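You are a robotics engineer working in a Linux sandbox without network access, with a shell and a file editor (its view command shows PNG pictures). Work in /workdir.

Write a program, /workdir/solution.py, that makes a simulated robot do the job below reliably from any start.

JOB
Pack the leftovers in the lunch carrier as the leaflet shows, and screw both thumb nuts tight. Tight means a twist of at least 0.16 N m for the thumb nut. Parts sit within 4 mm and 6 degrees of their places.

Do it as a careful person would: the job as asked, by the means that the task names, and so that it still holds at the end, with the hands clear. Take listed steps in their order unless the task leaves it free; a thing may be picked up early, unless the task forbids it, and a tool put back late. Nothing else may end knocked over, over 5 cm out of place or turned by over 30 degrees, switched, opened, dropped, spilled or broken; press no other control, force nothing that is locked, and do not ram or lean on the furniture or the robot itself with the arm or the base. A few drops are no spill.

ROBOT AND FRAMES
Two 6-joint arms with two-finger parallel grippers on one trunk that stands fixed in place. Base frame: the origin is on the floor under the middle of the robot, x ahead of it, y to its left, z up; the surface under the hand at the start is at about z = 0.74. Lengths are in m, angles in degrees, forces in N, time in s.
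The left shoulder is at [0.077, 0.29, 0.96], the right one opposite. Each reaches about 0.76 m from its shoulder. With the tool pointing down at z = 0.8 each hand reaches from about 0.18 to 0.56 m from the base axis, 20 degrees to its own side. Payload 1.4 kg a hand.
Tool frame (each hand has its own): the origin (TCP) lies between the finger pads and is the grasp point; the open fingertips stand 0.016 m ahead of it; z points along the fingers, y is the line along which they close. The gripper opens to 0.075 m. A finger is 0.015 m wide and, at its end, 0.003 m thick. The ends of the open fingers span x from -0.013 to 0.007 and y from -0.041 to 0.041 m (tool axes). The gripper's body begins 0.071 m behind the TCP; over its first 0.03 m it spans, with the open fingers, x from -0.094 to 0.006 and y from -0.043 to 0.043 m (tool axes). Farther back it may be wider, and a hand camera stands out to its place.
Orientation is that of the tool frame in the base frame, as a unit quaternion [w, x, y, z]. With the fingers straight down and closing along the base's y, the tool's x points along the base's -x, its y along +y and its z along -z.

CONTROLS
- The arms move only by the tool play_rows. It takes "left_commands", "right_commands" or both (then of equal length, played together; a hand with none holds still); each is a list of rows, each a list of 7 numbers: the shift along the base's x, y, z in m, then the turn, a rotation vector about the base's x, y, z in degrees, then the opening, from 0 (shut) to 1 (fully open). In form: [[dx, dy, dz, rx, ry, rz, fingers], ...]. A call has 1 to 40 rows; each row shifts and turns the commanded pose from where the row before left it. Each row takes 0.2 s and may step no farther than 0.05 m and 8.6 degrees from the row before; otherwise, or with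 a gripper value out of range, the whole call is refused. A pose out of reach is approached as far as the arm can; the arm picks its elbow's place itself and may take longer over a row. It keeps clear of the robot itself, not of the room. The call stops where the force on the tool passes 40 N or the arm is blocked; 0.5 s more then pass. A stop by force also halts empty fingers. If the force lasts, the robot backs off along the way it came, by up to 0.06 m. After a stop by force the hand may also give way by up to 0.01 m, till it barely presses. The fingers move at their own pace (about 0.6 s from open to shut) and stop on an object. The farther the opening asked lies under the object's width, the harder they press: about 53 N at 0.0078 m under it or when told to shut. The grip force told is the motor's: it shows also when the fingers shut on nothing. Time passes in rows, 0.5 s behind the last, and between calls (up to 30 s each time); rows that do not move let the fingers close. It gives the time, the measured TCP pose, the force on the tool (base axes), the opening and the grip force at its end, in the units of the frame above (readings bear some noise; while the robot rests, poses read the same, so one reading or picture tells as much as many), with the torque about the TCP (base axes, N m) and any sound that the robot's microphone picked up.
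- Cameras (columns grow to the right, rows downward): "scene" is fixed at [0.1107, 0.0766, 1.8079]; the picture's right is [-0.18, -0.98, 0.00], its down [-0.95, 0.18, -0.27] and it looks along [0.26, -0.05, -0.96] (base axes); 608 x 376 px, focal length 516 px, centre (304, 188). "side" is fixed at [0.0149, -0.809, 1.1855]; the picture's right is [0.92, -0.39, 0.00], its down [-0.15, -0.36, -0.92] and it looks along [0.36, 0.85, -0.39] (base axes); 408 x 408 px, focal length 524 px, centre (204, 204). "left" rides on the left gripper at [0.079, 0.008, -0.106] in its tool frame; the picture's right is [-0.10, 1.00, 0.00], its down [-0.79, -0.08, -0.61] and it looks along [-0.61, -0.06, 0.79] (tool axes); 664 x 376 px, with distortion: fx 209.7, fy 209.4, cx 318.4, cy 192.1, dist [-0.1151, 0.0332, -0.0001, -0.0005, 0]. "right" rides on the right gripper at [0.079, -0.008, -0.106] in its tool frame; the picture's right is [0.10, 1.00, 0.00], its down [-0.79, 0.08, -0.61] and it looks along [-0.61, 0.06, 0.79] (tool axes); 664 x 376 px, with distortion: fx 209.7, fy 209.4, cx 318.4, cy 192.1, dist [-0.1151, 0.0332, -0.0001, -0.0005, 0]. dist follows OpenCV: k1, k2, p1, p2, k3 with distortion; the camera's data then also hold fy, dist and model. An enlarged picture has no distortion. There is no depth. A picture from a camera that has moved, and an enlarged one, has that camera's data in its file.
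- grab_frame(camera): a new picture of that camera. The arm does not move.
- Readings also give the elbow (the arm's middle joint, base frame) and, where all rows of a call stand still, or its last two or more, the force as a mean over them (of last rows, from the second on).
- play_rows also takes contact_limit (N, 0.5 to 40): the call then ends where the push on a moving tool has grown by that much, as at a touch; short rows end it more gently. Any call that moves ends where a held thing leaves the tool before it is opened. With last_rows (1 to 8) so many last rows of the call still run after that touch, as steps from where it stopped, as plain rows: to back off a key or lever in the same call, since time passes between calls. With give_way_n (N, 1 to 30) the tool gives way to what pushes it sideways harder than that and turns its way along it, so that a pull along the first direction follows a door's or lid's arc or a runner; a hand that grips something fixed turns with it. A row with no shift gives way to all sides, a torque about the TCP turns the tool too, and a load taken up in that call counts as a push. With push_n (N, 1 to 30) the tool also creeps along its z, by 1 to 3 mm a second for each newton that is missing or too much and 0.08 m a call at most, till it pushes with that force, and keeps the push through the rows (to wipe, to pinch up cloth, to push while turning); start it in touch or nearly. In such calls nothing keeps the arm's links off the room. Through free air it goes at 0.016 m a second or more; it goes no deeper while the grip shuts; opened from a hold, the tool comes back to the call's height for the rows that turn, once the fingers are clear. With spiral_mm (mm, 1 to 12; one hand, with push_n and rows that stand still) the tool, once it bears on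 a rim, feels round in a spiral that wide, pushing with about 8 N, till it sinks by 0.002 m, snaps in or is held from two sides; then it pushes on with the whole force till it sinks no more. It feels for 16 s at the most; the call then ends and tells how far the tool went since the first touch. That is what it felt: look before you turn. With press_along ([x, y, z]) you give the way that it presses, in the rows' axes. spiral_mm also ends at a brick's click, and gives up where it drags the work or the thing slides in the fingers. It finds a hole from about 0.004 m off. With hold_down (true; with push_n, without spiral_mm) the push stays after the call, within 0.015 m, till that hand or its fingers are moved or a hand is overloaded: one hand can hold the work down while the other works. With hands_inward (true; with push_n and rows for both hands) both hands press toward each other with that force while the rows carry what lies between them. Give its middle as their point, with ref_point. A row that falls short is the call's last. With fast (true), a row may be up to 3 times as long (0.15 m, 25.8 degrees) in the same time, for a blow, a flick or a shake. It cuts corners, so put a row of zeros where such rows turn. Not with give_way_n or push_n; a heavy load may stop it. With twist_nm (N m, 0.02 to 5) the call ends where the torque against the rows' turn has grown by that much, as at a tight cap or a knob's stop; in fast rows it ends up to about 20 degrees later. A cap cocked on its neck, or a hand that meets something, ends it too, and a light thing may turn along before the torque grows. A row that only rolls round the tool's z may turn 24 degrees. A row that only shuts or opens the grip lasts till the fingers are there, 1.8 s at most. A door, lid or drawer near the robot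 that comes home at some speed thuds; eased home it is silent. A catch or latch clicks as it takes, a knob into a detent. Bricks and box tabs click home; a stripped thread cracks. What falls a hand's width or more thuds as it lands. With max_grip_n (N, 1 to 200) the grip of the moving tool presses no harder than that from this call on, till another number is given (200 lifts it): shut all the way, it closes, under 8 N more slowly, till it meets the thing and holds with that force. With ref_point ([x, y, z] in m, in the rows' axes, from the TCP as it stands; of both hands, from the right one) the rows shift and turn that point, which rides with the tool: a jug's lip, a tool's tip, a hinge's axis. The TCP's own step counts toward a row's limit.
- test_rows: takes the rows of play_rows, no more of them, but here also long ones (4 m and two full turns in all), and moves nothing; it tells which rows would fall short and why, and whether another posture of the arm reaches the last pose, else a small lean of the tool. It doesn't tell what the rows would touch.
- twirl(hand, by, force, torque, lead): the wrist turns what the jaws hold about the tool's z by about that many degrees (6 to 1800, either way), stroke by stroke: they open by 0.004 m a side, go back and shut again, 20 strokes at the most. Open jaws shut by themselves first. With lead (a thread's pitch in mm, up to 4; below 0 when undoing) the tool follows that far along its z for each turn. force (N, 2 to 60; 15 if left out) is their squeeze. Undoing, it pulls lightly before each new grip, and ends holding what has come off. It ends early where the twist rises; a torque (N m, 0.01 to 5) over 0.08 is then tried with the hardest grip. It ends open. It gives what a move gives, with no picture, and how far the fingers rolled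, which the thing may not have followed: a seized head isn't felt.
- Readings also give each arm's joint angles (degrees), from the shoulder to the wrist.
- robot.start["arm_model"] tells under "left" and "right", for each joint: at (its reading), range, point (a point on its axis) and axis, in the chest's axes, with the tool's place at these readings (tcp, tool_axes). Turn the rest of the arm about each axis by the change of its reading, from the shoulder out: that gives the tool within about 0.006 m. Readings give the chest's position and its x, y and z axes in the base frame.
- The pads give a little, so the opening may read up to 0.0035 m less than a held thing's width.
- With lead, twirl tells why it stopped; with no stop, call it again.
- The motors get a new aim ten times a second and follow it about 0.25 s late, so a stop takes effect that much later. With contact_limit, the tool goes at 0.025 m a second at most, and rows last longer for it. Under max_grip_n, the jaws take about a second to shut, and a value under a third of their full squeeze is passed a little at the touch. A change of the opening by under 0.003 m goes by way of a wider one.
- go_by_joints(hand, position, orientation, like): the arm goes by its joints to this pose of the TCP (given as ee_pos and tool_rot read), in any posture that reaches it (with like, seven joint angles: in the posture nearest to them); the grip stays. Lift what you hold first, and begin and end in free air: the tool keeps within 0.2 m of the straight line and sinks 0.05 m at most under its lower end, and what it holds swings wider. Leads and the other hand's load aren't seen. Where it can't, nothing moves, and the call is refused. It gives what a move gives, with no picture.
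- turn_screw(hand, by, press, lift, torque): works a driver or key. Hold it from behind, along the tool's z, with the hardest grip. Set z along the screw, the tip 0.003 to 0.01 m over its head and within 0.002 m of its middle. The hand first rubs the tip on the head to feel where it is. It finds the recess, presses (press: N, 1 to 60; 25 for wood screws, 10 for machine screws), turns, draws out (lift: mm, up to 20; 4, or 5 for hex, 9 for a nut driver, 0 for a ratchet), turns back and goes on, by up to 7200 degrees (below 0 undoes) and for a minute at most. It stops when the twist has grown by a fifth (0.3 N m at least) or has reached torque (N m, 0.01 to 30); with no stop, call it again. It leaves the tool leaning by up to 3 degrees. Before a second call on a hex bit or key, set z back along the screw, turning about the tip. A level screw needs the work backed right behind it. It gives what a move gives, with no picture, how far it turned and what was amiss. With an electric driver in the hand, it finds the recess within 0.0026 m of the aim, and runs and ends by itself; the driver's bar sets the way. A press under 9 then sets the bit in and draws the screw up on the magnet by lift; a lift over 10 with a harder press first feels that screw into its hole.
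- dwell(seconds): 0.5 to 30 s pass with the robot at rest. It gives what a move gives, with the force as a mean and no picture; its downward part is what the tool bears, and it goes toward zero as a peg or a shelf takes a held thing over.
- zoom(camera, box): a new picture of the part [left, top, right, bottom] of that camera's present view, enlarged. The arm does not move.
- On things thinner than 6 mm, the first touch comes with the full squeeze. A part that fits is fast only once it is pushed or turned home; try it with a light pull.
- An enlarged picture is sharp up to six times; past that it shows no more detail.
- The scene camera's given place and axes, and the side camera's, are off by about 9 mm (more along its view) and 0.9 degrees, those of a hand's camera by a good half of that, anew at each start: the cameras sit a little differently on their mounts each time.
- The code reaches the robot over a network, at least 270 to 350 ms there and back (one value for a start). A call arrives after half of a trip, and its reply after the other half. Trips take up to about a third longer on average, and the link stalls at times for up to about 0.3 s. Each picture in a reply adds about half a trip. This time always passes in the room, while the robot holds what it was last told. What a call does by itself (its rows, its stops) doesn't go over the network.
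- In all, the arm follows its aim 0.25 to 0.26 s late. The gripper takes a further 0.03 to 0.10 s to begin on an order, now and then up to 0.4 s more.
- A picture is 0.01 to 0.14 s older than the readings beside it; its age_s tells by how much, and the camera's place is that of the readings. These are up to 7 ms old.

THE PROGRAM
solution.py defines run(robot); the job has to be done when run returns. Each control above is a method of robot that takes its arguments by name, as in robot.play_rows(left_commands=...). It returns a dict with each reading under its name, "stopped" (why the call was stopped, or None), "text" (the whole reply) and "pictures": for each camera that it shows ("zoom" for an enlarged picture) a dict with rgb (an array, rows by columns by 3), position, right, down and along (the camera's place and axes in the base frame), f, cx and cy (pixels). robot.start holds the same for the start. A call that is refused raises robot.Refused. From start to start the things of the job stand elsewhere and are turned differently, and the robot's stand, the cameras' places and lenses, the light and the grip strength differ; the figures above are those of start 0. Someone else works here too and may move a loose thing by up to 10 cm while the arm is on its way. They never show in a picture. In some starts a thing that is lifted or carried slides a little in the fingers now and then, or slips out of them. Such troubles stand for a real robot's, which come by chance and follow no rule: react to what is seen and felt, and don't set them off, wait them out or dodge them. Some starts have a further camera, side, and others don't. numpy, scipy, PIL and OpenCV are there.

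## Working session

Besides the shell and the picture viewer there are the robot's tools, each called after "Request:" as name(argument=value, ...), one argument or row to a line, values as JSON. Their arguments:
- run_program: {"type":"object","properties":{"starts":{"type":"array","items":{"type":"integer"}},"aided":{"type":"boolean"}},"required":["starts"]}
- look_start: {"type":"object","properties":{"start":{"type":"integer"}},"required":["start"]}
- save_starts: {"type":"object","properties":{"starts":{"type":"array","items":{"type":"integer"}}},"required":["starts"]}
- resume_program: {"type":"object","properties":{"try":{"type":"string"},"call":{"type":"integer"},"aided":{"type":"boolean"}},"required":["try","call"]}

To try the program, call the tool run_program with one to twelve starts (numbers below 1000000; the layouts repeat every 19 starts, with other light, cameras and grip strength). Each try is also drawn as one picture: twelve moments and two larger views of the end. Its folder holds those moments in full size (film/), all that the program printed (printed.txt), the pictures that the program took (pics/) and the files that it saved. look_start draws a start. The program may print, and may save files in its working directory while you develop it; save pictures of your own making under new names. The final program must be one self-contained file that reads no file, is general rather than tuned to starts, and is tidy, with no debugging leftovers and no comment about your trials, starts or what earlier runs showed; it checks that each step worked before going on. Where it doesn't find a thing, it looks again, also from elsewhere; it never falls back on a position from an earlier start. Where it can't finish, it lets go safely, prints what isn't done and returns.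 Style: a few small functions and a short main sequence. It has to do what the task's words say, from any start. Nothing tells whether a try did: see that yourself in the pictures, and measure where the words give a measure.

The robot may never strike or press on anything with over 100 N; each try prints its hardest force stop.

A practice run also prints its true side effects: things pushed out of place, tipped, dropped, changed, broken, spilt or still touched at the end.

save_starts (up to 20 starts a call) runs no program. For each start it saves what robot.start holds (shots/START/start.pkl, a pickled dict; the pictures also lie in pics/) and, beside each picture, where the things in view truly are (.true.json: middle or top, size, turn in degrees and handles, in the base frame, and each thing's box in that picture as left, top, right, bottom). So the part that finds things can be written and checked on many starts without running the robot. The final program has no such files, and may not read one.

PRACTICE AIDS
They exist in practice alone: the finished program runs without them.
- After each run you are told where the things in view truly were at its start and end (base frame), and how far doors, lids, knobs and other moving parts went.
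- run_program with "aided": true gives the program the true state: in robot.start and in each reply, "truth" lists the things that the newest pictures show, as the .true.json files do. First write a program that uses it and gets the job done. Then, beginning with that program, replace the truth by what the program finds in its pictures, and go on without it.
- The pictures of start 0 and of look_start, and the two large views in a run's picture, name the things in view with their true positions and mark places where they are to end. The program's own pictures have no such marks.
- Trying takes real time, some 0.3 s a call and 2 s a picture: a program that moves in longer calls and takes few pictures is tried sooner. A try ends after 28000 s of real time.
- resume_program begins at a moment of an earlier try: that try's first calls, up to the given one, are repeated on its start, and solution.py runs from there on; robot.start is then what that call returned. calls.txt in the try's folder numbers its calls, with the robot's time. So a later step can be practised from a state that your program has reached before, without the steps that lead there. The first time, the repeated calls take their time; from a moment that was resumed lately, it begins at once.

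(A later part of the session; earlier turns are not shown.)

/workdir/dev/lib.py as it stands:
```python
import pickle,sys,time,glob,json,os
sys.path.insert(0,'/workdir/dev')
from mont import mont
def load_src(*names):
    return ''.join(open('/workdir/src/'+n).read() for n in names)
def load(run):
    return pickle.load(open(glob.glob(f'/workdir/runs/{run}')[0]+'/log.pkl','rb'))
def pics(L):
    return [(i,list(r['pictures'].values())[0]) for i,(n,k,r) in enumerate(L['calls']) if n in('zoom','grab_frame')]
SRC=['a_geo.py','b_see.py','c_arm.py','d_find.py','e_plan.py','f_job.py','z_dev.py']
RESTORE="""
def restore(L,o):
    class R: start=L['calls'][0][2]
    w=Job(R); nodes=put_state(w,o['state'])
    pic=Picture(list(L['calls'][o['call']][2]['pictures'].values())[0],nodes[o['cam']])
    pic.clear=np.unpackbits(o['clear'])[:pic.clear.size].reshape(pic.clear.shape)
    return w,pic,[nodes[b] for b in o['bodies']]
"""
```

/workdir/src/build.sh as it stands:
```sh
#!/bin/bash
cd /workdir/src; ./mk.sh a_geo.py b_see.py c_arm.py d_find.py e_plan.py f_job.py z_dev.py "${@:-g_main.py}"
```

```bash
cd /workdir/src; cat c_arm.py d_find.py e_plan.py
```

```text
# Moving: the arms are soft and sticky, so each move is read back and corrected.

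JOINTS = [0, 1, 3, 4, 5, 6]
FRICTION = np.array([0.46, 0.92, 0.68, 0.62, 0.55, 0.72]) * DEG
QUIVER = FRICTION * [1, 1, -1, 1, 0.8, 0.65]
STIFFNESS = np.array([80, 80, 80, 12, 12, 11])
CLEAR = 0.97
FLEX = spread(1.5, 0.4)


class Linkage(Node):
    """The chain from the shoulder to the tool; its errors are the zeros of the joints."""

    def __init__(self, world, start, hand):
        model, chest = start['arm_model'][hand], pose(start['chest position'])
        chest[:3, :3] = np.transpose(start['chest axes'])
        shoulder = pose(model['point'][0])
        self.zero, self.limits = (np.array(model[key])[JOINTS] * DEG for key in ('at', 'range'))
        self.pivots = apply(inv(shoulder), model['point'])[JOINTS]
        axes = np.array(model['axis'])[JOINTS]
        self.axes = axes / norm(axes, axis=1)[:, None]
        self.tool = inv(shoulder) @ pose(model['tcp'], turn_of(np.transpose(model['tool_axes'])))
        self.mount, self.q = chest @ shoulder, self.zero
        super().__init__(world, Node(world, None, self.mount, spread(4, 0.8)), None, np.full(6, 1.5 * DEG))

    def forward(self, q):
        """The tool's pose from the shoulder, and the twists of the joints."""
        T, axes, pivots = np.eye(4), [], []
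        for pivot, axis, angle in zip(self.pivots, self.axes, q - self.zero):
            axes.append(T[:3, :3] @ axis)
            pivots.append(apply(T, pivot))
            link = pose(turn=axis * angle)
            link[:3, 3] = pivot - link[:3, :3] @ pivot
            T = T @ link
        return T @ self.tool, np.c_[np.cross(pivots, axes), axes].T

    def inverse(self, goal, q=None):
        """Joint angles for a pose from the shoulder, or None if the arm is too short."""
        if q is None:
            _, bearing, _, heading, _, _ = polar(goal)
            q = np.r_[bearing * self.axes[0, 2], self.zero[1:5], -heading * self.axes[0, 2]]
        for _ in range(30):
            T, J = self.forward(q)
            J[:3] += np.cross(J[3:].T, T[:3, 3]).T
            error = np.r_[goal[:3, 3] - T[:3, 3], turn_of(goal @ inv(T))]
            if np.abs(error).max() < 2e-5:
                return q
            step = np.linalg.solve(J.T @ J + 1e-6 * np.eye(6), J.T @ error)
            q = q + step * min(1, 0.4 / np.abs(step).max())
        return None

    def offset(self):
        return self.forward(self.q + self.world.x[self.slot])[0]

    def twists(self):
        return adjoint(self.parent.pose()) @ self.forward(self.q + self.world.x[self.slot])[1]


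def polar(T):
    """A tool pose as radius, bearing, height, heading from the bearing, side lean and lean."""
    bearing = np.arctan2(T[1, 3], T[0, 3])
    angles = Rotation.from_matrix((spin(-bearing) @ T @ pose(turn=[0, np.pi, 0]))[:3, :3]).as_euler('ZXY')
    return np.r_[np.hypot(T[0, 3], T[1, 3]), bearing, T[2, 3], angles]


def from_polar(v):
    hand = pose([v[0], 0, v[2]], Rotation.from_euler('ZXY', v[3:]).as_rotvec())
    return spin(v[1]) @ hand @ pose(turn=[0, np.pi, 0])


class Arm:
    def __init__(self, world, robot, hand):
        self.world, self.robot, self.hand = world, robot, hand
        self.side = 1 if hand == 'left' else -1
        self.links = Linkage(world, robot.start, hand)
        self.tool = Node(world, self.links, np.eye(4), FLEX)
        self.read(robot.start)
        self.camera = Camera(world, robot, hand, self.tool)
        self.command, self.bias, self.opening = self.links.q, np.zeros(6), 0.075
        self.load, self.idle_twists = None, []

    def read(self, reply):
        w, x, y, z = reply[self.hand + '_tool_rot']
        T = pose(reply[self.hand + '_ee_pos'], Rotation.from_quat([x, y, z, w]).as_rotvec())
        angles = np.array(reply[self.hand + '_joint angles'])[JOINTS] * DEG
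        q = self.links.inverse(inv(self.links.mount) @ T, angles)
        q = angles if q is None else (q + angles) / 2
        keep = np.exp(-0.01 - norm(q - self.links.q) ** 2)
        self.tool.forget(keep, FLEX * np.sqrt(1 - keep ** 2))
        self.links.q, self.width, self.twist = q, reply[self.hand + '_width'], reply[self.hand + '_ft_torque'][2]

    def solve(self, goal):
        """The readings at which the tool is truly at the goal, or None."""
        q = self.links.inverse(inv(self.links.parent.pose()) @ goal @ inv(self.tool.offset()))
        return None if q is None else q - self.world.x[self.links.slot]

    def reach(self, goal):
        q = self.solve(goal)
        if q is None or np.abs(q - np.clip(q, *self.links.limits.T)).max() > 1 * DEG:
            raise Trouble(f'the {self.hand} arm does not reach')
        return q

    def learn(self, error):
        """Keeps track of how far the joints stay off their command."""
        self.bias = np.clip(self.bias + error, -2.5 * DEG, 2.5 * DEG)

    def margin(self, goal):
        """How far the joints stay from their limits, and the elbow from straight, at the goal."""
        q = self.solve(goal)
        if q is None:
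            return -np.pi
        return min((q - self.links.limits[:, 0]).min(), (self.links.limits[:, 1] - q).min(), q[2] - 20 * DEG)

    def nearest(self, goal):
        """The goal, drawn toward the shoulder as far as the arm needs to reach it."""
        inward = (self.links.mount - goal)[:3, 3] * [1, 1, 0]
        options = (pose(inward * share) @ goal for share in np.arange(0, 0.4, 0.02))
        return next((T for T in options if self.margin(T) > 3 * DEG), goal)

    def play(self, path, **options):
        """Commands a path of joint angles; tells whether it was played to its end."""
        poses = [self.links.mount @ self.links.forward(q)[0] for q in [self.command, *path]]
        rows = []
        for a, b in zip(poses, poses[1:]):
            shift, turn = b[:3, 3] - a[:3, 3], turn_of(b @ inv(a)) / DEG
            count = int(max(norm(shift) / 0.049, norm(turn) / 8.5)) + 1
            rows += [np.r_[shift / count, turn / count, self.opening / 0.075].tolist()] * count
        self.command = path[-1]
        for first in range(0, len(rows), 40):
            reply = self.robot.play_rows(**{self.hand + '_commands': rows[first:first + 40]}, **options)
            self.read(reply)
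            if reply['stopped']:
                self.command = self.links.q
                if 'twist_nm' in options and 'torque grew' in reply['stopped']:
                    return False
                raise Trouble(f"the {self.hand} arm was stopped: {reply['stopped']}")
        return True

    def droop(self, q):
        """How far the joints give under the load."""
        if not self.load:
            return np.zeros(6)
        T, J = self.links.forward(q)
        weight = [0, 0, -9.81 * self.load.kind.mass]
        return J.T @ np.r_[weight, np.cross(apply(T @ self.load.offset(), [0, 0, 0.012]), weight)] / STIFFNESS

    def route(self, a, b, shares):
        """Poses on an arc round the shoulder, bent inward as far as hand and load need to pass the leaflet."""
        points = np.vstack([HAND, *fingers(self.opening)] + ([apply(inv(self.tool.pose()), extent(self.load))] if self.load else []))
        for bend in np.linspace(0, 0.4, 9) * a[0] * abs(b[1] - a[1]):
            poses = [from_polar(a + share * (b - a) - np.eye(6)[0] * bend * np.sin(np.pi * share)) for share in shares]
            rooms = [self.world.room(apply(self.links.mount @ T, points)) for T in poses]
            if min(rooms) > min(rooms[0], rooms[-1], 0.03) - 0.005:
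                break
        return poses

    def move(self, goal, speed=0.18, quiver=False, borne=True):
        """Moves to the goal. A quiver, which dies away at the end, keeps the joints from sticking short of it."""
        target = self.reach(goal)
        A, B = (self.links.forward(q)[0] for q in (self.command, target + self.bias - self.droop(target) * borne))
        a, b = polar(A), polar(B)
        if self.load:
            speed = min(speed, 0.04 / self.load.kind.mass)
        count = int(max(norm(B[:3, 3] - A[:3, 3]) / speed * 5, norm((b - a)[[1, 3, 4, 5]]) / DEG / 6)) + 2
        path = [self.command]
        for T in self.route(a, b, (1 - np.cos(np.pi * np.arange(count + 1) / count)) / 2)[1:]:
            q = self.links.inverse(T, path[-1])
            path.append(path[-1] if q is None else q)
        path = np.array(path[1:] + path[-1:] * 10 * quiver)
        if quiver:
            left = np.arange(len(path))[::-1, None]
            path += (-1) ** left * np.interp(left, [0, 1, 10], [0, 0.6, 2.2]) * QUIVER
        self.play(np.clip(path, *(self.links.limits + [0.3 * DEG, -0.3 * DEG]).T))
        return target - self.links.q

    def settle(self, goal, within=0.0015, speed=0.08):
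        """Comes to rest at the goal in free air."""
        for _ in range(4):
            self.learn(0.7 * self.move(goal, speed, quiver=True))
            error = inv(goal) @ self.tool.pose()
            if norm(error[:3, 3]) + 0.05 * norm(turn_of(error)) < within:
                break

    def swing(self, goals, opening, rest=0, **options):
        """Sets the fingers, follows the goals with each joint led by its friction, and rests for some rows."""
        path = np.array([self.reach(goal) for goal in goals])
        steps = np.diff(path, axis=0)
        path = list(path[1:] + self.bias + FRICTION * np.tanh(50 * steps / np.abs(steps).max()))
        self.opening = opening
        return self.play([self.command] * 2 + path + path[-1:] * rest, **options)

    def grip(self, opening, force=200):
        self.opening = opening
        self.play([self.command] * 2, max_grip_n=force)

    def holds(self, body):
        return self.opening == 0 and abs(self.width - body.kind.width) < 0.0028

    def travel(self, goal, height=CLEAR):
        """Up, across at this height or more, and to a stop over the goal."""
        here = self.tool.pose()
        if here[2, 3] < height - 0.01:
            self.move(self.nearest(raised(here, height - here[2, 3])))
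        self.move(self.nearest(raised(goal, max(height - goal[2, 3], 0))))

    def park(self):
        rest = grip_at([0.15, self.side * 0.53, CLEAR], self.side * 60, 10)
        if norm((rest - self.tool.pose())[:3, 3]) > 0.06:
            self.travel(rest)

    def shoot(self, bodies=None):
        """A picture of the hand camera, with the gripper blanked out."""
        picture = self.camera.shoot(bodies and np.vstack([extent(body) for body in bodies]))
        palm = box((-0.09, 0.014), (-0.07, 0.07), (-0.052, -0.07))
        pieces = [f[list(corners)] for f in fingers(self.width) for corners in ((0, 1, 2, 4, 5, 7), range(2, 4), (2, 3, 5, 6, 7, 8))]
        for corners in pieces + [palm]:
            hull = cv2.convexHull(picture.project(apply(self.tool.pose(), corners)).astype(np.int32))
            cv2.fillPoly(picture.clear, [hull], 0)
            cv2.polylines(picture.clear, [hull], True, 0, int(picture.focal[0] / 50) + 2)
        return picture

    def find_fingers(self):
        """Learns from the outline of the fingers how the camera sits on the hand."""
        edges = finger_outline(self.width)
        return self.world.fit(self.camera.shoot(apply(self.tool.pose(), edges)), {self.tool: edges})


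def extent(body):
    return apply(body.pose(), np.vstack([apply(s.at, c) for s in body.solids for c in s.circles]))


# Finding: rims are sought in the picture as it would look from straight above.

GRID = np.stack(np.meshgrid(np.arange(0.18, 0.72, 0.001), np.arange(-0.53, 0.6, 0.001), indexing='ij'), -1)
LEAST_MATCH = {FRAME: 0.35, NUT: 0.6}
UNSEEN = pose([0, 0, -10])
ON_TABLE = spread([30, 30, 0.2], [0.1, 0.1, 5])


def rim_places(picture, solid):
    """The likeliest poses on the table for a body with this top rim."""
    pixels = picture.project(np.dstack([GRID, np.full(GRID.shape[:2], TABLE + solid.high)]))
    field = soften(edge_field(sample(picture.log, pixels), 1.2)) * picture.shows(pixels)
    yaws = np.arange(0, np.pi, 12 * DEG if np.ptp(solid.radius) else np.pi)
    scores, half = [], int(solid.radius[0] * 1000) + 5
    for yaw in yaws:
        z = (np.arange(-half, half + 1)[:, None] + 1j * np.arange(-half, half + 1)) / 1000 / np.exp(1j * yaw) + 1e-9
        u, v = z.real / solid.radius[0], z.imag / solid.radius[1]
        ring = np.exp(-0.5 * ((np.hypot(u, v) - 1) * solid.radius[1] / 0.0008) ** 2)
        normal = np.angle(u / solid.radius[0] + 1j * v / solid.radius[1]) + yaw
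        scores.append(-fftconvolve(field, ring * np.exp(2j * normal) / ring.sum(), 'same').real)
    best = np.max(scores, axis=0)
    peaks = np.argwhere((best == maximum_filter(best, 25)) & (best > 0.2))
    peaks = sorted(map(tuple, peaks), key=lambda peak: -best[peak])[:8]
    return [pose([*GRID[peak], TABLE], [0, 0, yaws[np.argmax([s[peak] for s in scores])]]) for peak in peaks]


def colour_fits(picture, kind, T):
    if not kind.hues:
        return True
    ring = apply(T, Cylinder.circle([0.009] * 2, 0.016) if kind is NUT else Cylinder.circle([0.046] * 2, 0.038))
    far_side = ring[(ring - T[:3, 3])[:, :2] @ (T - picture.camera.pose())[:2, 3] >= 0]
    colour = np.median(sample(picture.rgb, picture.project(far_side)[None]), axis=1, keepdims=True)
    hue, saturation, _ = cv2.cvtColor(np.float32(colour / 255), cv2.COLOR_RGB2HSV)[0, 0]
    low, high = kind.hues
    return (hue - low) % 360 < high - low and saturation > 0.2


def best_yaw(trial, body, picture):
    def match(yaw):
        body.local = start @ spin(yaw)
        edges = trial.visible(body, picture)
        edges = edges[norm(edges[:, 0, :2], axis=1) > 0.05]
        if len(edges) < 10:
            return 0
        pixels, normals, _, _ = trial.linearise(picture, {body: edges})
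        return picture.contrast(pixels[:, None], normals, 1).sum() / (len(edges) + 30)

    start = body.local
    coarse = max(np.arange(0, 180, 3) * DEG, key=match)
    return start @ spin(max(coarse + np.arange(-1, 2) * DEG, key=match))


def sightings(picture, kind, taken):
    """Match, pose and picture for each free place where the picture may show a body of this shape."""
    for T in rim_places(picture, kind.solids[0]):
        rim = picture.project(apply(T, kind.solids[0].circles[0]))
        if picture.shows(rim).mean() < 0.8 or overlaps(kind, T, taken):
            continue
        trial, view = World(), copy.copy(picture)
        view.camera = Node(trial, None, picture.camera.pose(), spread(0, 0))
        body = Node(trial, None, T, spread([3, 3, 0.2], [0.1, 0.1, 4]), kind)
        if not kind.round:
            body.solids = kind.solids[:1]
            if trial.observe(view, [body], least=0) < LEAST_MATCH.get(kind, 0.45) - 0.1:
                continue
            body.attach(None, body.pose(), spread([1, 1, 0.2], [0.1, 0.1, 2]))
            body.solids = kind.solids
            body.local = best_yaw(trial, body, view)
        match = trial.observe(view, [body], least=0)
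        if match > LEAST_MATCH.get(kind, 0.45):
            yield match * picture.shows(picture.project(extent(body))).mean() ** 2, body.pose(), picture


def find_leaflet(picture, frame):
    """The middle of the foot of the leaflet, which leans back somewhere behind the frame."""
    corners = np.array([[0, -0.21, 0], [0, 0.21, 0], [0.068, 0.21, 0.296], [0.068, -0.21, 0.296]])
    sides = np.roll(corners, -1, 0) - corners
    edges = (corners + np.linspace(0.02, 0.98, 30)[:, None, None] * sides).reshape(-1, 3)
    places = frame[:3, 3] + box(np.arange(0.05, 0.2, 0.003), np.arange(-0.15, 0.15, 0.003), [0])
    along = picture.project(places.mean(0) + edges + np.tile(sides, (30, 1)) / 100) - picture.project(places.mean(0) + edges)
    normals = along[:, ::-1] * [1, -1] / norm(along, axis=1)[:, None]
    return places[picture.contrast(picture.project(edges[:, None] + places), normals, 1.5).sum(0).argmax()]


def clearance(points, bodies):
    """The least distance from the points to the bodies."""
    return min([solid.distance(apply(inv(body.pose()), points)).min() for body in bodies for solid in body.solids] + [1])


def gap(kind, T, bodies):
    """The room between the bodies and the footprint of a body of this kind at T."""
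    points = np.vstack([apply(T @ s.at, s.circles[0][::2] * share) for s in kind.solids for share in ([1, 1, 1], [0.5, 0.5, 1])])
    return min(clearance(points * [1, 1, 0] + [0, 0, TABLE + z], bodies) for z in (0.004, 0.013, 0.032))


def overlaps(kind, T, bodies):
    return clearance([T[:3, 3] + [0, 0, 0.005]], bodies) < kind.solids[0].radius.min() - 0.01


def locate(world, pictures, bodies):
    """Seeks the bodies on the table and gives those that were not found."""
    for body in bodies:
        body.attach(None, UNSEEN, ON_TABLE)
    taken, seen, found = [body for body in world.bodies if body not in bodies], {}, {}
    for body in bodies:
        if body.kind not in seen:
            seen[body.kind] = [s for picture in pictures for s in sightings(picture, body.kind, taken)]
        for _, T, picture in sorted(seen[body.kind], key=lambda s: -s[0]):
            if colour_fits(picture, body.kind, T) and not overlaps(body.kind, T, taken):
                body.attach(None, T, ON_TABLE)
                taken.append(body)
                found[body] = picture
                break
    outlines = {body: world.visible(body, picture, taken) for body, picture in found.items()}
    for picture in pictures:
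        world.fit(picture, {b: outlines[b] for b in found if found[b] is picture}, least=0, within=0.001)
    for body in found:
        body.forget(1, spread([1, 1, 0], [0, 0, 3]))
    return [body for body in bodies if body not in found]


# Planning: which arm takes a body, by which grip, and where on the table there is room.

HAND = np.vstack([box(np.linspace(-0.094, 0.006, 11), np.linspace(-0.043, 0.043, 10), [-0.062, -0.1]),
                  box(np.linspace(0.02, 0.1, 9), [-0.015, 0, 0.015], [-0.1]),
                  box(np.linspace(-0.1, 0.012, 7), np.linspace(-0.06, 0.06, 7), [-0.15, -0.2]),
                  *(np.linspace([-0.025, y, -0.008], [-0.095, y, -0.055], 9) for y in (-0.01, 0.01))])
SIGHT = np.linspace([0.02, 0, -0.02], [0.079, 0, -0.106], 12)
HOVER = 0.05


def ease(arm, body, place, grip):
    """Above 0 where the arm has this grip on the body at this place with room to spare; about 1 at the best."""
    tool = place @ grip
    margin = arm.margin(tool)
    lift = max(HOVER, TABLE + ABOVE_RODS - place[2, 3]) if place[2, 3] > TABLE + 0.005 else HOVER
    if margin < 0 or (margin := min(margin, arm.margin(raised(tool, lift)))) < 0:
        return -1
    edges = [(f[:, None] + f).reshape(-1, 3) / 2 for f in fingers(body.kind.opening)]
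    points = apply(tool, np.vstack([HAND, SIGHT, *edges]))
    obstacles = [b for b in arm.world.bodies if b is not body and
                 (norm((b.pose() - place)[:2, 3]) > 0.02 or (b.kind, body.kind) == (FRAME, LID))]
    room = min(clearance(points, obstacles), arm.world.room(points))
    return min(margin / (12 * DEG), (room - 0.002) / 0.016, 1) + 0.1 * min(margin / (40 * DEG), 1)


def best_turn(arm, body, place, grip):
    """The ease and the angle of the best among the turns that leave the body as it is."""
    turns = np.arange(0, 360, 15 if body.kind.round else 180) * DEG
    return max((ease(arm, body, place @ spin(turn), grip), turn) for turn in turns)


def ways_to_take(arms, body):
    ways = []
    for arm, (rank, grip) in itertools.product(arms, enumerate(body.kind.grips)):
        taking, turn = best_turn(arm, body, body.pose(), grip)
        if taking > 0.15:
            ways.append((taking, rank, arm, grip, turn))
    if not ways:
        raise Trouble(f'no hand gets at the {body}')
    return ways


def choose(ways, body, end, least):
    """The best arm, grip and turn about the end pose for taking the body there, or None."""
    plans = []
    for taking, rank, arm, grip, turn in ways:
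        giving, end_turn = best_turn(arm, body, end, grip)
        if min(taking, giving) > max(least, 0.1):
            quality = min(taking, giving) + 0.1 * (taking + giving) - 0.03 * rank
            plans.append((quality, (arm, spin(turn) @ grip, spin(end_turn - turn))))
    return max(plans, key=lambda plan: plan[0], default=(0, None))[1]


def choose_stroke(arms, nut):
    """The best arm to turn the nut, and its grips along a quarter turn clockwise."""
    plans = []
    for arm, lean in itertools.product(arms, (30, 38)):
        grips = [grip_at([0, 0, 0.013], heading, lean) for heading in np.arange(450, -1, -3.75)]
        eases = [ease(arm, nut, nut.pose(), grip) for grip in grips[::4]]
        plans += [(min(eases[i:i + 7]) - lean / 80, arm, grips[4 * i:4 * i + 25]) for i in range(24)]
    quality, arm, grips = max(plans, key=lambda plan: plan[0])
    if quality < -0.3:
        raise Trouble('no hand has room to turn the nut')
    return arm, grips


def comfort(arms, place):
    """How well both arms work across the rods of a frame at this place."""
    return min(max(arm.margin(place @ grip_at([0, 0, 0.19], heading, 30)) for heading in (-90, 90)) for arm in arms)


def berth(body):
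    """The free room that the fingers need round a body on the table."""
    return 0.035 if body.kind is NUT else 0.015
```

```bash
cd /workdir/src; cat f_job.py g_main.py z_dev.py z_resume.py x5.py; cat mk.sh
```

```text
# The job.

RESTING = spread([0.5, 0.5, 0], [0, 0, 0.3]), spread([6, 6, 0], [0, 0, 4])
LYING = spread([3, 3, 0.2], [0.1, 0.1, 3]), spread([8, 8, 1], [1, 1, 8])
HELD = spread(1, 1), spread(5, 6)
ON_ROD = spread([0.1, 0.1, 0.7], 0.1), spread([0.3, 0.3, 3], 1)
NUT_SEAT, THREAD_START, PITCH = 0.1495, 0.155, 0.0008
TIGHT = 0.16


class Job(World):
    def __init__(self, robot):
        super().__init__()
        self.robot = robot
        self.arms = [Arm(self, robot, hand) for hand in ('left', 'right')]
        self.scene = Camera(self, robot, 'scene')
        self.bodies = [Node(self, None, UNSEEN, ON_TABLE, kind) for kind in (RED, YELLOW, GREEN, COVER, LID, LID, FRAME, NUT, NUT)]
        self.frame, self.leaflet, self.table = self.bodies[6], UNSEEN[:3, 3], None
        self.homes, self.seats, self.packed = {}, {}, []

    def carrier(self):
        return [self.frame] + [body for body in self.bodies if body.parent is self.frame]

    def room(self, points):
        """How far the points stay from the leaflet and from the robot's trunk."""
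        x, y, z = (points - self.leaflet).T
        leaflet = np.max([0.23 * z - x, np.abs(y) - 0.21, z - 0.3], axis=0) - 0.006
        return min(leaflet.min(), np.maximum(points[:, 0] - 0.18, points[:, 2] - 0.85).min())

    def make_way(self, arm=None):
        for other in self.arms:
            if other is not arm:
                other.park()

    def survey(self):
        """Finds what lies on the table: from above, and what is missing then with the hand cameras."""
        self.make_way()
        pictures = [self.scene.shoot(box([0.25, 0.64], [y - 0.22, y + 0.22], [TABLE])) for y in (-0.3, 0.03, 0.36)]
        loose = [body for body in self.bodies if not body.parent]
        if len(self.carrier()) > 1 and self.track(pictures[1], self.carrier(), RESTING):
            loose.remove(self.frame)
        missing = locate(self, pictures, loose)
        for arm in self.arms:
            views = [(0.24, -10, 10), (0.1, -80, 20), (0.38, 30, 10), (0.05, -30, 0)]
            for number, (y, heading, lean) in enumerate(views):
                if missing or (self.table is None and number < 2):
                    arm.move(arm.nearest(grip_at([0.36, arm.side * y, CLEAR], arm.side * heading, lean)))
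                    missing = self.look_round(arm, missing)
            arm.park()
        if self.frame in missing:
            raise Trouble('the frame is not to be seen')
        if self.table is None:
            points = np.vstack([extent(body) for body in self.bodies if body not in missing])[:, :2]
            self.leaflet, self.table = find_leaflet(self.scene.shoot(), self.frame.pose()), (points.min(0), points.max(0))

    def look_round(self, arm, missing):
        """Learns the errors of the arm from the bodies that its camera shows, and seeks the missing ones."""
        arm.find_fingers()
        picture, eye = arm.shoot(), arm.camera.pose()[:3, 3]
        known = [body for body in self.bodies if body not in missing]
        for body in sorted(known, key=lambda b: -len(self.visible(b, picture)) / norm(b.pose()[:3, 3] - eye)):
            self.observe(picture, [body], least=0.45)
        return locate(self, [picture], missing)

    def see(self, arm, body, doubts, with_carrier=False):
        if body is arm.load and not arm.holds(body):
            raise Trouble(f'the {body} slipped')
        others = [b for b in self.carrier() if b is not body and with_carrier]
        picture = arm.shoot([body] + others)
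        if not self.track(picture, [body], doubts):
            raise Trouble(f'the {body} is not where it was')
        if others and not self.track(picture, others, RESTING):
            raise Trouble('the frame is not where it was')

    def approach(self, arm, body, grip, doubts):
        """Brings the open fingers round the body."""
        self.make_way(arm)
        arm.opening = body.kind.opening
        arm.travel(raised(body.pose() @ grip, HOVER))
        for height, within in ((HOVER, 0.006), (0.024, 0.002)):
            arm.settle(raised(body.pose() @ grip, height), within, 0.15)
            self.see(arm, body, doubts, body.parent is self.frame)
        arm.move(body.pose() @ grip, 0.03, quiver=True)
        note('at grip', arm, body, body.pose() @ grip)

    def pick(self, arm, body, grip):
        self.approach(arm, body, grip, HELD if body.parent else LYING)
        arm.grip(0)
        if not arm.holds(body):
            raise Trouble(f'the fingers missed the {body}')
        if not body.parent:
            self.homes[body] = body.pose()
        body.attach(arm.tool, inv(arm.tool.pose()) @ body.pose(), spread(3, 5))
        arm.load = body
        arm.move(raised(arm.tool.pose(), 0.03), 0.05)
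        self.see(arm, body, HELD)
        note('lifted', arm, body, error=grip @ body.offset())

    def carry(self, arm, body, goal):
        """Takes the held body over everything else to a stop above the goal."""
        tool = goal @ inv(body.offset())
        top = max(extent(other)[:, 2].max() for other in self.bodies if other is not body)
        arm.travel(tool, tool[2, 3] - goal[2, 3] + top + 0.018)

    def set_down(self, arm, body, goal, parent=None):
        arm.move(raised(goal, -0.002) @ inv(body.offset()), 0.025, quiver=True, borne=False)
        arm.grip(body.kind.opening)
        arm.load = None
        body.attach(parent, inv(parent.pose()) @ goal if parent else goal, spread(0, 0))
        arm.move(arm.nearest(raised(arm.tool.pose(), HOVER)), 0.08)
        self.see(arm, body, (spread(2, 2), spread(6, 6)), bool(parent))
        note('released', arm, body, error=inv(goal) @ body.pose())

    def put_on_table(self, arm, body, goal):
        self.carry(arm, body, goal)
        arm.settle(raised(goal, 0.015) @ inv(body.offset()), 0.004, 0.12)
        self.see(arm, body, HELD)
        self.set_down(arm, body, goal)

    def shift(self, body, places):
        """Moves the body to the first of the places that a hand can take it to; tells whether there was one."""
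        ways = ways_to_take(self.arms, body)
        for place in itertools.islice(places, 25):
            if plan := choose(ways, body, place, min(0.55, max(way[0] for way in ways) - 0.05)):
                arm, grip, turn = plan
                log('shift', body, arm.hand, np.round(place[:2, 3], 3), round(np.degrees(np.arccos(-grip[2, 2]))))
                self.pick(arm, body, grip)
                self.put_on_table(arm, body, place @ turn)
                return True
        return False

    def free_places(self, body, carrier_place, near):
        """Places on the table that are clear of the other bodies and of the carrier's, the nearest to a pose first."""
        others = [b for b in self.bodies if b is not body]
        carrier = Node(World(), None, carrier_place, spread(0, 0), FRAME)
        size = body.solids[0].radius[0]
        spots = box(*(np.arange(low + size, high - size, 0.015) for low, high in zip(*self.table)), [TABLE])
        for spot in sorted(spots, key=lambda spot: norm(spot - near[:3, 3])):
            place = pose(spot, [0, 0, yaw_of(near)])
            if gap(body.kind, place, others + [carrier]) > berth(body) + 0.003 and self.room(spot[None]) > size + 0.03:
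                yield place

    def in_the_way(self, place):
        return [body for body in self.bodies if body is not self.frame and gap(FRAME, place, [body]) < berth(body)]

    def fetch_frame(self):
        """Brings the empty frame to where both arms work well, unless it stands there."""
        if len(self.carrier()) > 1 or comfort(self.arms, self.frame.pose()) > 20 * DEG:
            return
        spots = box(np.arange(self.table[0][0] + 0.05, self.leaflet[0] - 0.085, 0.01), np.arange(-0.04, 0.061, 0.01), [TABLE])
        places = [T for T in (pose(spot, [0, 0, -np.pi / 2]) for spot in spots) if comfort(self.arms, T) > 26 * DEG]
        for place in sorted(places, key=lambda T: len(self.in_the_way(T)) + norm((T - self.frame.pose())[:2, 3]) - comfort(self.arms, T) / 2):
            if all(next(self.free_places(body, place, body.pose()), None) is not None for body in self.in_the_way(place)):
                cleared = all(self.shift(body, self.free_places(body, place, body.pose())) for body in self.in_the_way(place))
                if cleared and self.shift(self.frame, [place]):
                    return
        raise Trouble('there is no room for the frame')

    def miss(self, body, seat):
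        """How far the body is off a seat in the frame: sideways (tilt and turn count too) and in height."""
        error = inv(self.frame.pose() @ seat) @ body.pose()
        return norm(error[:2, 3]) + 0.05 * norm(turn_of(error)[:2 if body.kind.round else 3]), error[2, 3]

    def align(self, arm, body, seat, within):
        for _ in range(4):
            arm.settle(self.frame.pose() @ seat @ inv(body.offset()), within)
            self.see(arm, body, HELD, True)
            note('align', arm, body, error=inv(self.frame.pose() @ seat) @ body.pose())
            if self.miss(body, seat)[0] < within:
                return

    def lower(self, arm, body, seat, press=0):
        """Lowers the held body toward a seat, and tells whether it got there."""
        error = arm.move(self.frame.pose() @ raised(seat, -press) @ inv(body.offset()), 0.025, quiver=True)
        self.see(arm, body, HELD, True)
        note('lower', arm, body, error=inv(self.frame.pose() @ seat) @ body.pose())
        aside, high = self.miss(body, seat)
        if aside < 0.006 and high < (0.003 if press else 0.006):
            arm.learn(0.3 * error * (not press))
            return True
        return False

    def enter(self, arm, body, seat):
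        """Gets the held body onto its rods, or a lid into its tier; gives its height over the seat."""
        mouth = {LID: 0.012, COVER: ROD_TOP - seat[2, 3], NUT: ROD_TOP - seat[2, 3]}.get(body.kind, ROD_TOP - seat[2, 3] - 0.029)
        height = max(mouth - 0.014, 0)
        for nudge in np.array([(0, 0), (0, 0), (1, 0), (-1, 0), (0, 1), (0, -1), (2, 0), (-2, 0)]) * 0.0013:
            heading = spin(yaw_of(inv(self.frame.pose()) @ arm.tool.pose()))
            aim = pose(apply(heading, [*nudge, 0])) @ seat
            self.align(arm, body, raised(aim, mouth + 0.007), 0.0015)
            if self.lower(arm, body, raised(aim, height), 0.004 * (height == 0)):
                return height
            arm.move(raised(arm.tool.pose(), 0.016), 0.03)
        raise Trouble(f'the {body} does not go in')

    def next_part(self, kind, seat):
        parts = [body for body in self.bodies if body.kind is kind and body not in self.packed and body.pose()[2, 3] > 0]
        if not parts:
            raise Trouble(f'the {kind.name} is not to be seen')
        return min(parts, key=lambda body: norm((body.pose() - self.frame.pose() @ seat)[:3, 3]))

    def plan(self, body, seat):
        """An arm, grip and turn that take the body to the seat. If none does so with ease, it goes by way of the table."""
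        end, ways = self.frame.pose() @ seat, ways_to_take(self.arms, body)
        if not choose(ways, body, end, min(0.55, max(way[0] for way in ways) - 0.15)):
            self.shift(body, self.free_places(body, self.frame.pose(), pose([-0.12, 0, 0]) @ end))
            end, ways = self.frame.pose() @ seat, ways_to_take(self.arms, body)
        if plan := choose(ways, body, end, 0.15):
            return plan
        raise Trouble(f'no hand can take the {body} to the frame')

    def bring(self, body, seat):
        arm, grip, turn = self.plan(body, seat)
        log('pack', body, arm.hand, np.round(grip[:3, 3], 3), round(np.degrees(np.arccos(-grip[2, 2]))))
        self.pick(arm, body, grip)
        seat = self.seats[body] = seat @ turn
        above = raised(seat, ABOVE_RODS - seat[2, 3])
        self.carry(arm, body, self.frame.pose() @ above)
        self.align(arm, body, above, 0.003)
        height = self.enter(arm, body, seat)
        while height > 0.005:
            height = max(height - 0.055, 0.005)
            if not self.lower(arm, body, raised(seat, height)):
                raise Trouble(f'the {body} sticks on the rods')
        self.set_down(arm, body, self.frame.pose() @ seat, self.frame)

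    def sits(self, body):
        aside, high = self.miss(body, self.seats.get(body, UNSEEN))
        return aside < 0.005 and abs(high) < 0.003

    def pack(self, kind, seat):
        """Takes a part of this kind to its seat in the frame."""
        self.fetch_frame()
        body = self.next_part(kind, seat)
        if not self.sits(body):
            self.bring(body, seat)
        if not self.sits(body):
            raise Trouble(f'the {body} does not sit right')
        if kind is NUT:
            body.attach(self.frame, seat, spread([0.2, 0.2, 1], 0.2))
        self.packed.append(body)

    def play_of(self, nut):
        """The gap between the nut and the cover's ear."""
        cover = next(body for body in self.packed if body.kind is COVER)
        return (inv(cover.pose()) @ nut.pose())[2, 3] - 0.0052

    def strain(self, arm, nut):
        """Turns the held nut on in small steps; gives the twist, less the joints' friction, that it then bears."""
        grip = inv(nut.pose()) @ arm.tool.pose()
        for angle in np.arange(0, 9, 1.5):
            arm.swing([nut.pose() @ spin(-a * DEG) @ grip for a in (angle, angle + 1.5)], 0, rest=8)
            twist = arm.twist - np.median(arm.idle_twists or [0.15])
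            tell('c%4.1f %.2f' % (angle + 1.5, twist), arm, nut)
            if twist > 1.5 * TIGHT:
                break
        return twist

    def stroke(self, arm, nut, grips):
        """Turns the nut by up to a quarter turn and goes back; tells whether it is tight."""
        loose = self.play_of(nut) > 0.0005
        tools = [nut.pose() @ grip for grip in grips[::1 + loose]]
        free = arm.swing([raised(tool, -0.001) for tool in tools], 0, max_grip_n=35, twist_nm=1.5 * TIGHT)
        tell('fwd ', arm, nut)
        if not arm.holds(nut):
            raise Trouble('the fingers missed the nut')
        if free and loose:
            arm.idle_twists.append(arm.twist)
        tight = not free and self.strain(arm, nut) > 1.5 * TIGHT
        reached = min(range(2, len(grips)), key=lambda i: norm(nut.pose() @ grips[i] - arm.tool.pose()))
        nut.local = raised(nut.local, -PITCH / 4 * reached / (len(grips) - 1))
        arm.swing([nut.pose() @ grip for grip in grips[reached // 2 * 2::-2]], NUT.opening)
        arm.learn(0.5 * (arm.reach(nut.pose() @ grips[0]) - arm.links.q))
        return tight

    def screw(self, number, play=-1):
        """Turns a nut till it is tight, or has no more than this play."""
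        nut = [body for body in self.packed if body.kind is NUT][number]
        arm, grips = choose_stroke(self.arms, nut)
        log('screw', arm.hand, round(np.degrees(np.arccos(-grips[0][2, 2]))))
        self.approach(arm, nut, grips[0], ON_ROD)
        for count in range(1, 61):
            if self.play_of(nut) < play or self.stroke(arm, nut, grips):
                break
            if count % 4 == 0:
                self.see(arm, nut, ON_ROD, True)
                note('play %.1f' % (1000 * self.play_of(nut)), arm, nut)
        else:
            raise Trouble('the nut does not get tight')
        self.see(arm, nut, ON_ROD, True)
        note('end %.1f' % (1000 * self.play_of(nut)), arm, nut)
        arm.move(arm.nearest(raised(arm.tool.pose(), HOVER)), 0.08)
        if self.play_of(nut) > max(play, 0) + 0.001:
            raise Trouble('the nut is not down on the cover')

    def put_back(self, arm, body):
        """Leaves the held body on its seat if it is there, or else where it was taken from."""
        if self.sits(body):
            return self.set_down(arm, body, self.frame.pose() @ self.seats[body], self.frame)
        self.carry(arm, body, self.homes[body])
        arm.settle(raised(self.homes[body], 0.015) @ inv(body.offset()), 0.004, 0.12)
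        self.set_down(arm, body, self.homes[body])

    def let_go(self):
        """Puts down what a hand still holds, and takes the hands away."""
        for arm in self.arms:
            for _ in range(3):
                if arm.load and arm.holds(arm.load):
                    with suppress(Trouble):
                        self.put_back(arm, arm.load)
            if arm.load:
                arm.load.attach(None, arm.load.pose(), ON_TABLE)
                arm.load = None
            if arm.opening == 0:
                arm.grip(min(arm.width + 0.018, 0.075))
        self.make_way()

    def attempt(self, step, *arguments):
        """Does a step; after a trouble it lets go, looks at everything anew and tries again."""
        for tries in range(6):
            try:
                if tries:
                    self.let_go()
                    self.survey()
                step(*arguments)
                return True
            except (Trouble, self.robot.Refused) as trouble:
                print('Trouble:', trouble)
        return False


def run(robot):
    robot = Recorder(robot)
    job = CTX['job'] = Job(robot)
    stack = [(RED, 0.0095), (LID, 0.0415), (YELLOW, 0.055), (LID, 0.087), (GREEN, 0.1005), (COVER, 0.1443)]
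    steps = [('finding the parts', job.survey)]
    steps += [(f'packing the {kind.name}', job.pack, kind, pose([0, 0, z])) for kind, z in stack]
    steps += [('putting on a nut', job.pack, NUT, pose([x, 0, THREAD_START])) for x in (-ROD_X, ROD_X)]
    steps += [('running down', job.screw, 0, 0.0013)] + [('tightening', job.screw, number) for number in (1, 0, 1)]
    try:
        while steps and (checkpoint(job, steps[0][0]) or job.attempt(*steps[0][1:])):
            del steps[0]
        with suppress(Trouble, robot.Refused):
            job.let_go()
        print('Not done: ' + ', '.join(step[0] for step in steps) if steps else 'Done.')
    finally:
        dev_dump()


import pickle, time, builtins
def log(*a):
    with open('notes.txt', 'a') as f: builtins.print(*a, file=f)
def print(*a):
    builtins.print(len(CALLS) - 1, *a); log(len(CALLS) - 1, *a)
CALLS = []; OBS = []; CTX = {}; POINTS = {}
class Recorder:
    def __init__(s, robot):
        s._r = robot; s.start = s.last = robot.start; s.Refused = robot.Refused; s.truth = robot.start.get('truth'); s.t = 0
        CALLS.append(('start', {}, robot.start))
    def __getattr__(s, name):
        def call(**kw):
            r = getattr(s._r, name)(**kw)
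            CALLS.append((name, kw, r)); s.truth = r.get('truth'); s.t = r.get('time_s', s.t); s.last = r if 'time_s' in r else s.last
            odd = [(k, v) for k, v in r.items() if 'reach' in k or 'heard' in k or 'short' in k]
            if odd or (r.get('stopped') and 'torque grew' not in r['stopped']): log('  !', len(CALLS) - 1, name, r.get('stopped'), odd)
            return r
        return call
def dev_dump():
    pickle.dump(dict(calls=CALLS, obs=OBS, points=POINTS), open('log.pkl', 'wb'))
NAME={'frame':'carrier frame','red tier':'fried rice tier','yellow tier':'chicken tier','green tier':'broccoli tier','lid':'inner lid','cover':'carrier cover','nut':'thumb nut'}
def nodes_of(w):
    nodes = {}
    for a in w.arms:
        nodes.update({a.hand + '.base': a.links.parent, a.hand + '.tool': a.tool, a.hand + '.cam': a.camera})
    nodes['scene'] = w.scene
    nodes.update({i: b for i, b in enumerate(w.bodies)})
    return nodes
def state_of(w):
    nodes = nodes_of(w); name = {id(n): k for k, n in nodes.items()}
    return name, dict(x=w.x.copy(), P=w.P.astype(np.float64).copy(), q=[a.links.q.copy() for a in w.arms], width=[a.width for a in w.arms],
                local={k: (n.local.copy(), name.get(id(n.parent))) for k, n in nodes.items()},
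                arms=[dict(command=a.command.copy(), bias=a.bias.copy(), opening=a.opening, idle_twists=list(a.idle_twists)) for a in w.arms],
                loads=[name.get(id(a.load)) for a in w.arms], packed=[name[id(b)] for b in w.packed], homes={name[id(b)]: T for b, T in w.homes.items()}, seats={name[id(b)]: T for b, T in w.seats.items()}, leaflet=w.leaflet, table=w.table)
def put_state(w, st):
    nodes = nodes_of(w)
    for i, a in enumerate(w.arms):
        a.links.q = st['q'][i]; a.width = st['width'][i]
        if 'arms' in st: a.__dict__.update(st['arms'][i]); a.load = nodes.get(st['loads'][i])
    for k, (loc, par) in st['local'].items():
        nodes[k].local = loc
        if isinstance(k, int): nodes[k].parent = nodes.get(par)
    w.x = st['x'].copy(); w.P = st['P'].copy()
    if 'arms' in st: w.packed = [nodes[k] for k in st['packed']]; w.leaflet = st['leaflet']; w.table = st['table']
    for key in ('homes', 'seats'): setattr(w, key, {nodes[k]: T for k, T in st.get(key, {}).items()})
    return nodes
def checkpoint(w, name):
    POINTS[len(CALLS) - 1] = state_of(w)[1]; log('##', len(CALLS) - 1, name)
_fit = World.fit
def fit_logged(w, picture, outlines, *a, **k):
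    if not hasattr(w, 'arms') or not CALLS: return _fit(w, picture, outlines, *a, **k)
    name, st = state_of(w); ok = sum(map(len, outlines.values())) >= 15
    before = w.linearise(picture, outlines)[0] if ok else np.zeros((0, 2))
    m = _fit(w, picture, outlines, *a, **k)
    after = w.linearise(picture, outlines)[0] if ok else before
    call = max(i for i, c in enumerate(CALLS) if c[0] in ('zoom', 'grab_frame') and list(c[2]['pictures'].values())[0]['rgb'] is picture.rgb)
    if outlines: OBS.append(dict(call=call, state=st, bodies=[name[id(b)] for b in outlines], kinds=[b.kind and b.kind.name for b in outlines], cam=name[id(picture.camera)], match=m, before=before, after=after, x=w.x.copy(), clear=np.packbits(picture.clear), k=k))
    CTX.setdefault('m', []).append(m)
    return m
World.fit = fit_logged
def true_of(r, body):
    tr = [t for t in r.truth or [] if t['name'] == NAME[body.kind.name]]
    return min(tr, key=lambda t: norm(body.pose()[:3, 3] - t['centre'])) if tr else None
def note(tag, arm, body, goal=None, error=None):
    r = arm.robot; s = '%3d %4.0fs %-9s' % (len(CALLS) - 1, r.t, tag)
    if goal is not None: error = inv(goal) @ arm.tool.pose()
    if error is not None: s += ' err %5.1f %5.1f %5.1f r %4.1f %4.1f %4.1f' % (*error[:3, 3] * 1000, *turn_of(error) / DEG)
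    if CTX.get('m'): s += ' m ' + ' '.join('%d' % (100 * m) for m in CTX.pop('m')[-3:])
    t = true_of(r, body); f = true_of(r, arm.world.frame); T = body.pose()
    if t:
        s += ' | z %.3f t %s' % (t['foot_top_z'][0], t['tilt'])
        s += ' xy %s' % (np.round((np.array(t['centre']) - f['centre'])[:2] * 1000).astype(int) if f and body.kind is not FRAME else t['centre'][:2]) + ' y %d' % t['yaw']
    log(s, 'est %.4f t %.1f' % (T[2, 3], tilt_of(T) / DEG), 'w %.1f' % (arm.width * 1000))
def tell(tag, arm, nut):
    r = arm.robot; T = arm.tool.pose(); w = arm.world; s = ''
    t, f, c = true_of(r, nut), true_of(r, w.frame), true_of(r, w.bodies[3])
    if t and f and c: s = '| %.3f %d fr %s %d cov %d' % (t['foot_top_z'][0], t['yaw'], f['centre'][:2], f['yaw'], c['tilt'])
    log(len(CALLS) - 1, tag, '%4.1f %4.1f %4.1f' % tuple((apply(T, [-0.001, 0, 0.009]) - apply(nut.pose(), [0, 0, 0.013])) * 1000), 'hd %.1f w %.1f Tz %.2f' % (np.arctan2(-T[0, 1], T[1, 1]) / DEG, arm.width * 1000, arm.twist), s, 'STOP' * bool(r.last['stopped']))

def resumed(robot, run, call):
    """dev: rebuilds the job as it was at a checkpoint of an earlier try"""
    L = pickle.load(open(f'/workdir/runs/{run}/log.pkl', 'rb'))
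    now = robot.start; robot.start = L['calls'][0][2]; w = Job(robot); robot.start = now
    CALLS[0] = L['calls'][0]
    put_state(w, L['points'][call])
    return w
def short(r, hand):
    keys = [k for k in r if k not in ('text', 'truth', 'pictures', 'time_s', 'stopped') and not k.startswith(('left', 'right', 'chest'))]
    return ' '.join('%s=%s' % (k, r[k]) for k in keys)

def run(robot):
    robot = Recorder(robot)
    job = resumed(robot, '015_start14', 390)
    try:
        for number in (0, 1, 0, 1):
            job.attempt(job.screw, number)
        nut = job.packed[-1]
        arm, grips = choose_stroke(job.arms, nut)
        job.approach(arm, nut, grips[0], ON_ROD)
        arm.grip(0, 200)
        for k in range(1, 14):
            arm.swing([nut.pose() @ spin(-a * DEG) @ grips[0] for a in (2 * k - 2, 2 * k)], 0, rest=8)
            tell('c%4.1f' % (2 * k), arm, nut); log('   ', short(robot.last, arm.hand))
    finally:
        dev_dump()
#!/bin/bash
cd /workdir/src; cat "$@" > ../solution.py; python3 -c "import ast;ast.parse(open('/workdir/solution.py').read())"
```

```bash
cd /workdir/src; sed -i 's/for count in range(1, 61):/for count in range(1, 81):/; s/^NUT_SEAT, THREAD_START, PITCH = 0.1495, 0.155, 0.0008/THREAD_START, PITCH = 0.155, 0.0008/' f_job.py; ./build.sh; cd /workdir; cat dev/fake.py | head -70; sed -n 45,60p tmp/moves.txt | cut -c1-250; nproc
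```

```text
# kinematic dry run of the whole program (vision stubbed)
from lib import *
os.chdir('/workdir/tmp'); open('notes.txt','w').close()
exec(load_src(*SRC,'g_main.py'))
s=int(sys.argv[1])
st=pickle.load(open(f'/workdir/shots/{s}/start.pkl','rb'))
t={}
for f in glob.glob(f'/workdir/shots/{s}/pics/*.true.json'):
    d=json.load(open(f)); d=d if isinstance(d,list) else d.get('things',d)
    for x in d: t[(x['name'],tuple(x['centre']))]=x
t=list(t.values())
class Fake:
    class Refused(Exception): pass
    def __init__(s):
        s.start=st; s.r={k:v for k,v in st.items() if k not in('pictures','truth')}; s.L={h:Linkage(World(),st,h) for h in('left','right')}
        s.T={h:s.L[h].mount@s.L[h].forward(s.L[h].q)[0] for h in s.L}; s.room=1; s.rows=0; s.pics=0; s.gap={}
    def play_rows(s,left_commands=None,right_commands=None,**k):
        h='left' if left_commands else 'right'; rows=left_commands or right_commands; assert len(rows)<=40; w=CTX['job']; arm=w.arms[h=='right']
        for r in rows:
            assert norm(r[:3])<=.05 and norm(r[3:6])<=8.6 and 0<=r[6]<=1, r
            T=s.T[h].copy(); T[:3,:3]=pose(turn=np.array(r[3:6])*DEG)[:3,:3]@T[:3,:3]; T[:3,3]+=r[:3]; s.T[h]=T
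            pts=apply(T,np.vstack([HAND,*fingers(r[6]*.075)]+([apply(arm.load.offset(),apply(inv(arm.load.pose()),extent(arm.load)))] if arm.load else [])))
            s.room=min(s.room,w.room(pts))
        L=s.L[h]; L.q=L.inverse(inv(L.mount)@T,L.q); q=np.zeros(7); q[JOINTS]=L.q/DEG
        wd=rows[-1][6]*.075
        if wd==0: wd=min(w.bodies,key=lambda b:min(norm((b.pose()@spin(a)@b.kind.grips[0]-T)[:3,3]) for a in(0,np.pi))).kind.width
        s.rows+=len(rows)
        s.r=dict(s.r,**{h+'_ee_pos':T[:3,3],h+'_tool_rot':np.roll(Rotation.from_matrix(T[:3,:3]).as_quat(),1),h+'_joint angles':q,h+'_width':wd},stopped=None,time_s=s.r['time_s']+.2*len(rows)+.9)
        s.r[h+'_ft_torque']=[0,0,.5 if len(rows)==11 else .1]
        if 'twist_nm' in k:
            n=min(w.packed[-2:],key=lambda b:norm((b.pose()-T)[:3,3]))
            if w.play_of(n)<0: s.r['stopped']='torque grew'
        return s.r
    def zoom(s,camera,box): s.pics+=1; return dict(pictures=dict(zoom=st['pictures'][camera]))
    def grab_frame(s,camera): s.pics+=1; return dict(pictures={camera:st['pictures'][camera]})
def locate(w,pictures,bodies):
    for b in bodies:
        x=next((x for x in t if x['name']==NAME[b.kind.name]),None)
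        if x: t.remove(x); b.attach(None,pose([*x['centre'][:2],TABLE],[0,0,x['yaw']*DEG]),ON_TABLE)
    return []
World.fit=lambda *a,**k:.7
dev_dump=lambda:0
r=Fake(); run(r); builtins.print(s,'time %d'%r.r['time_s'],'rows',r.rows,'calls',len(CALLS),'pics',r.pics,'leaflet room %.3f'%r.room)
 6 c18 MOVED red tier [0.51 0.31] [nut>0.37,-0.05 r0] [fra>0.47,0.00 l20] [red>0.45,0.28 l20] r:l20/10,10 l:r30/11,8 y:l20/10,10 l:r30/11,10 g:l20/11,10 c:r40/10,10 n:l20/11,7 n:r20/11,7 S:l30 h0/0.6 S:r30 h90/0.6 24s
 7 c1 MOVED nut [0.4  0.02] [nut>0.35,-0.01 l10] [fra>0.46,0.00 l20] r:l20/11,10 l:l30/11,8 y:l20/10,10 l:r30/11,10 g:l20/11,10 c:r30/10,10 n:l20/11,8 n:r20/10,8 S:l30 h0/0.6 S:r30 h90/0.6 23s
 8 c33 MOVED green tier [0.39 0.11] r:l20/11,10 l:r30/11,8 y:l30/10,10 l:r30/11,10 g:l20/11,10 c:r30/10,10 n:l20/11,7 n:r20/11,8 S:l30 h0/0.6 S:r30 h90/0.6 16s
 9 c9 MOVED frame [ 0.49 -0.07] [nut>0.36,-0.01 l30] [fra>0.47,-0.01 r20] r:l20/11,10 l:r30/11,8 y:l20/10,10 l:r30/11,10 g:l20/11,10 c:r30/10,10 n:l20/10,7 n:r20/11,7 S:l30 h0/0.6 S:r30 h90/0.6 22s
10 c35 MOVED nut [0.33 0.04] r:l20/11,10 l:l30/11,8 y:l20/11,10 l:r30/11,10 g:l20/10,10 c:r30/10,10 n:l20/11,8 [nut>0.34,-0.06 l10] n:r20/11,7 S:l30 h0/0.6 S:r30 h91/0.6 16s
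11 c-180 MOVED cover [ 0.49 -0.14] [nut>0.38,0.04 l10] [fra>0.49,0.02 l20] r:l30/11,10 l:l30/11,8 y:l20/7,9 l:r30/11,10 g:l30/10,10 c:r40/11,10 n:l20/10,7 n:r30/10,7 S:l30 h0/0.6 S:r30 h90/0.6 23s
12 c-180 MOVED nut [ 0.62 -0.22] [fra>0.40,0.04 l20] r:l20/10,10 l:l20/11,8 y:l20/10,10 l:r30/11,10 g:l20/10,10 c:r30/11,10 n:l10/11,8 n:r30/11,8 S:l30 h0/0.6 S:r30 h105/0.6 16s
13 c30 MOVED green tier [0.39 0.16] [red>0.38,-0.08 l10] r:r20/11,10 l:l30/10,8 !! no hand gets at the yellow tier 4s
14 c33 MOVED lid [ 0.39 -0.11] r:l20/11,10 l:r30/11,8 y:l20/11,10 l:r30/11,10 g:l20/10,10 c:r30/10,10 n:l20/11,7 [nut>0.35,-0.08 l10] n:r20/11,8 S:l30 h0/0.6 S:r30 h90/0.6 18s
15 c33 MOVED yellow tier [0.48 0.21] r:l20/10,10 l:r30/11,8 y:l20/10,10 l:r30/11,10 g:l20/10,10 c:r30/10,10 n:l30/10,7 [nut>0.34,-0.07 l10] n:r20/11,8 S:l30 h0/0.6 S:r30 h90/0.6 18s
16 c32 MOVED nut [ 0.38 -0.28] [red>0.30,0.28 l20] r:l30/10,10 l:r30/10,8 y:l30/10,10 l:r30/10,10 g:r20/11,10 c:r30/10,10 n:l20/11,7 n:r20/11,8 S:l30 h-3/0.6 S:r30 h102/0.6 16s
17 c-180 MOVED lid [ 0.5  -0.29] [fra>0.48,0.00 l20] r:l30/11,10 l:r30/11,8 y:l30/10,10 l:r30/11,10 g:l30/10,10 c:r40/10,10 n:l20/11,7 n:r20/11,7 S:l30 h0/0.6 S:r30 h90/0.6 21s
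18 c33 MOVED cover [ 0.44 -0.25] r:l20/11,10 l:r30/11,8 y:l20/11,10 l:r30/11,10 g:l20/10,10 c:r30/10,10 n:l20/11,7 [nut>0.34,-0.07 l10] n:r20/11,8 S:l30 h0/0.6 S:r30 h90/0.6 19s
 0 c33 MOVED frame [ 0.41 -0.03] r:l20/11,10 l:r20/11,8 y:l20/9,10 l:r30/11,11 g:l20/11,10 c:r30/11,10 n:l40/3,7 n:r10/9,8 S:l30 h-16/0.6 S:r30 h103/0.6 12s
 1 c33 MOVED nut [0.42 0.08] r:l30/10,10 l:r30/11,8 y:l30/11,10 l:r30/11,10 g:l30/10,10 c:r30/10,10 n:l40/11,7 n:r20/11,7 S:l30 h-1/0.6 S:r30 h89/0.6 16s
 2 c27 MOVED lid [ 0.39 -0.2 ] r:l20/10,10 l:l30/10,8 y:l20/10,10 l:r30/11,10 g:l20/10,10 c:r40/11,10 n:l20/11,8 [nut>0.35,-0.02 l0] n:r30/11,7 S:l30 h0/0.6 S:r30 h91/0.6 17s
2
```

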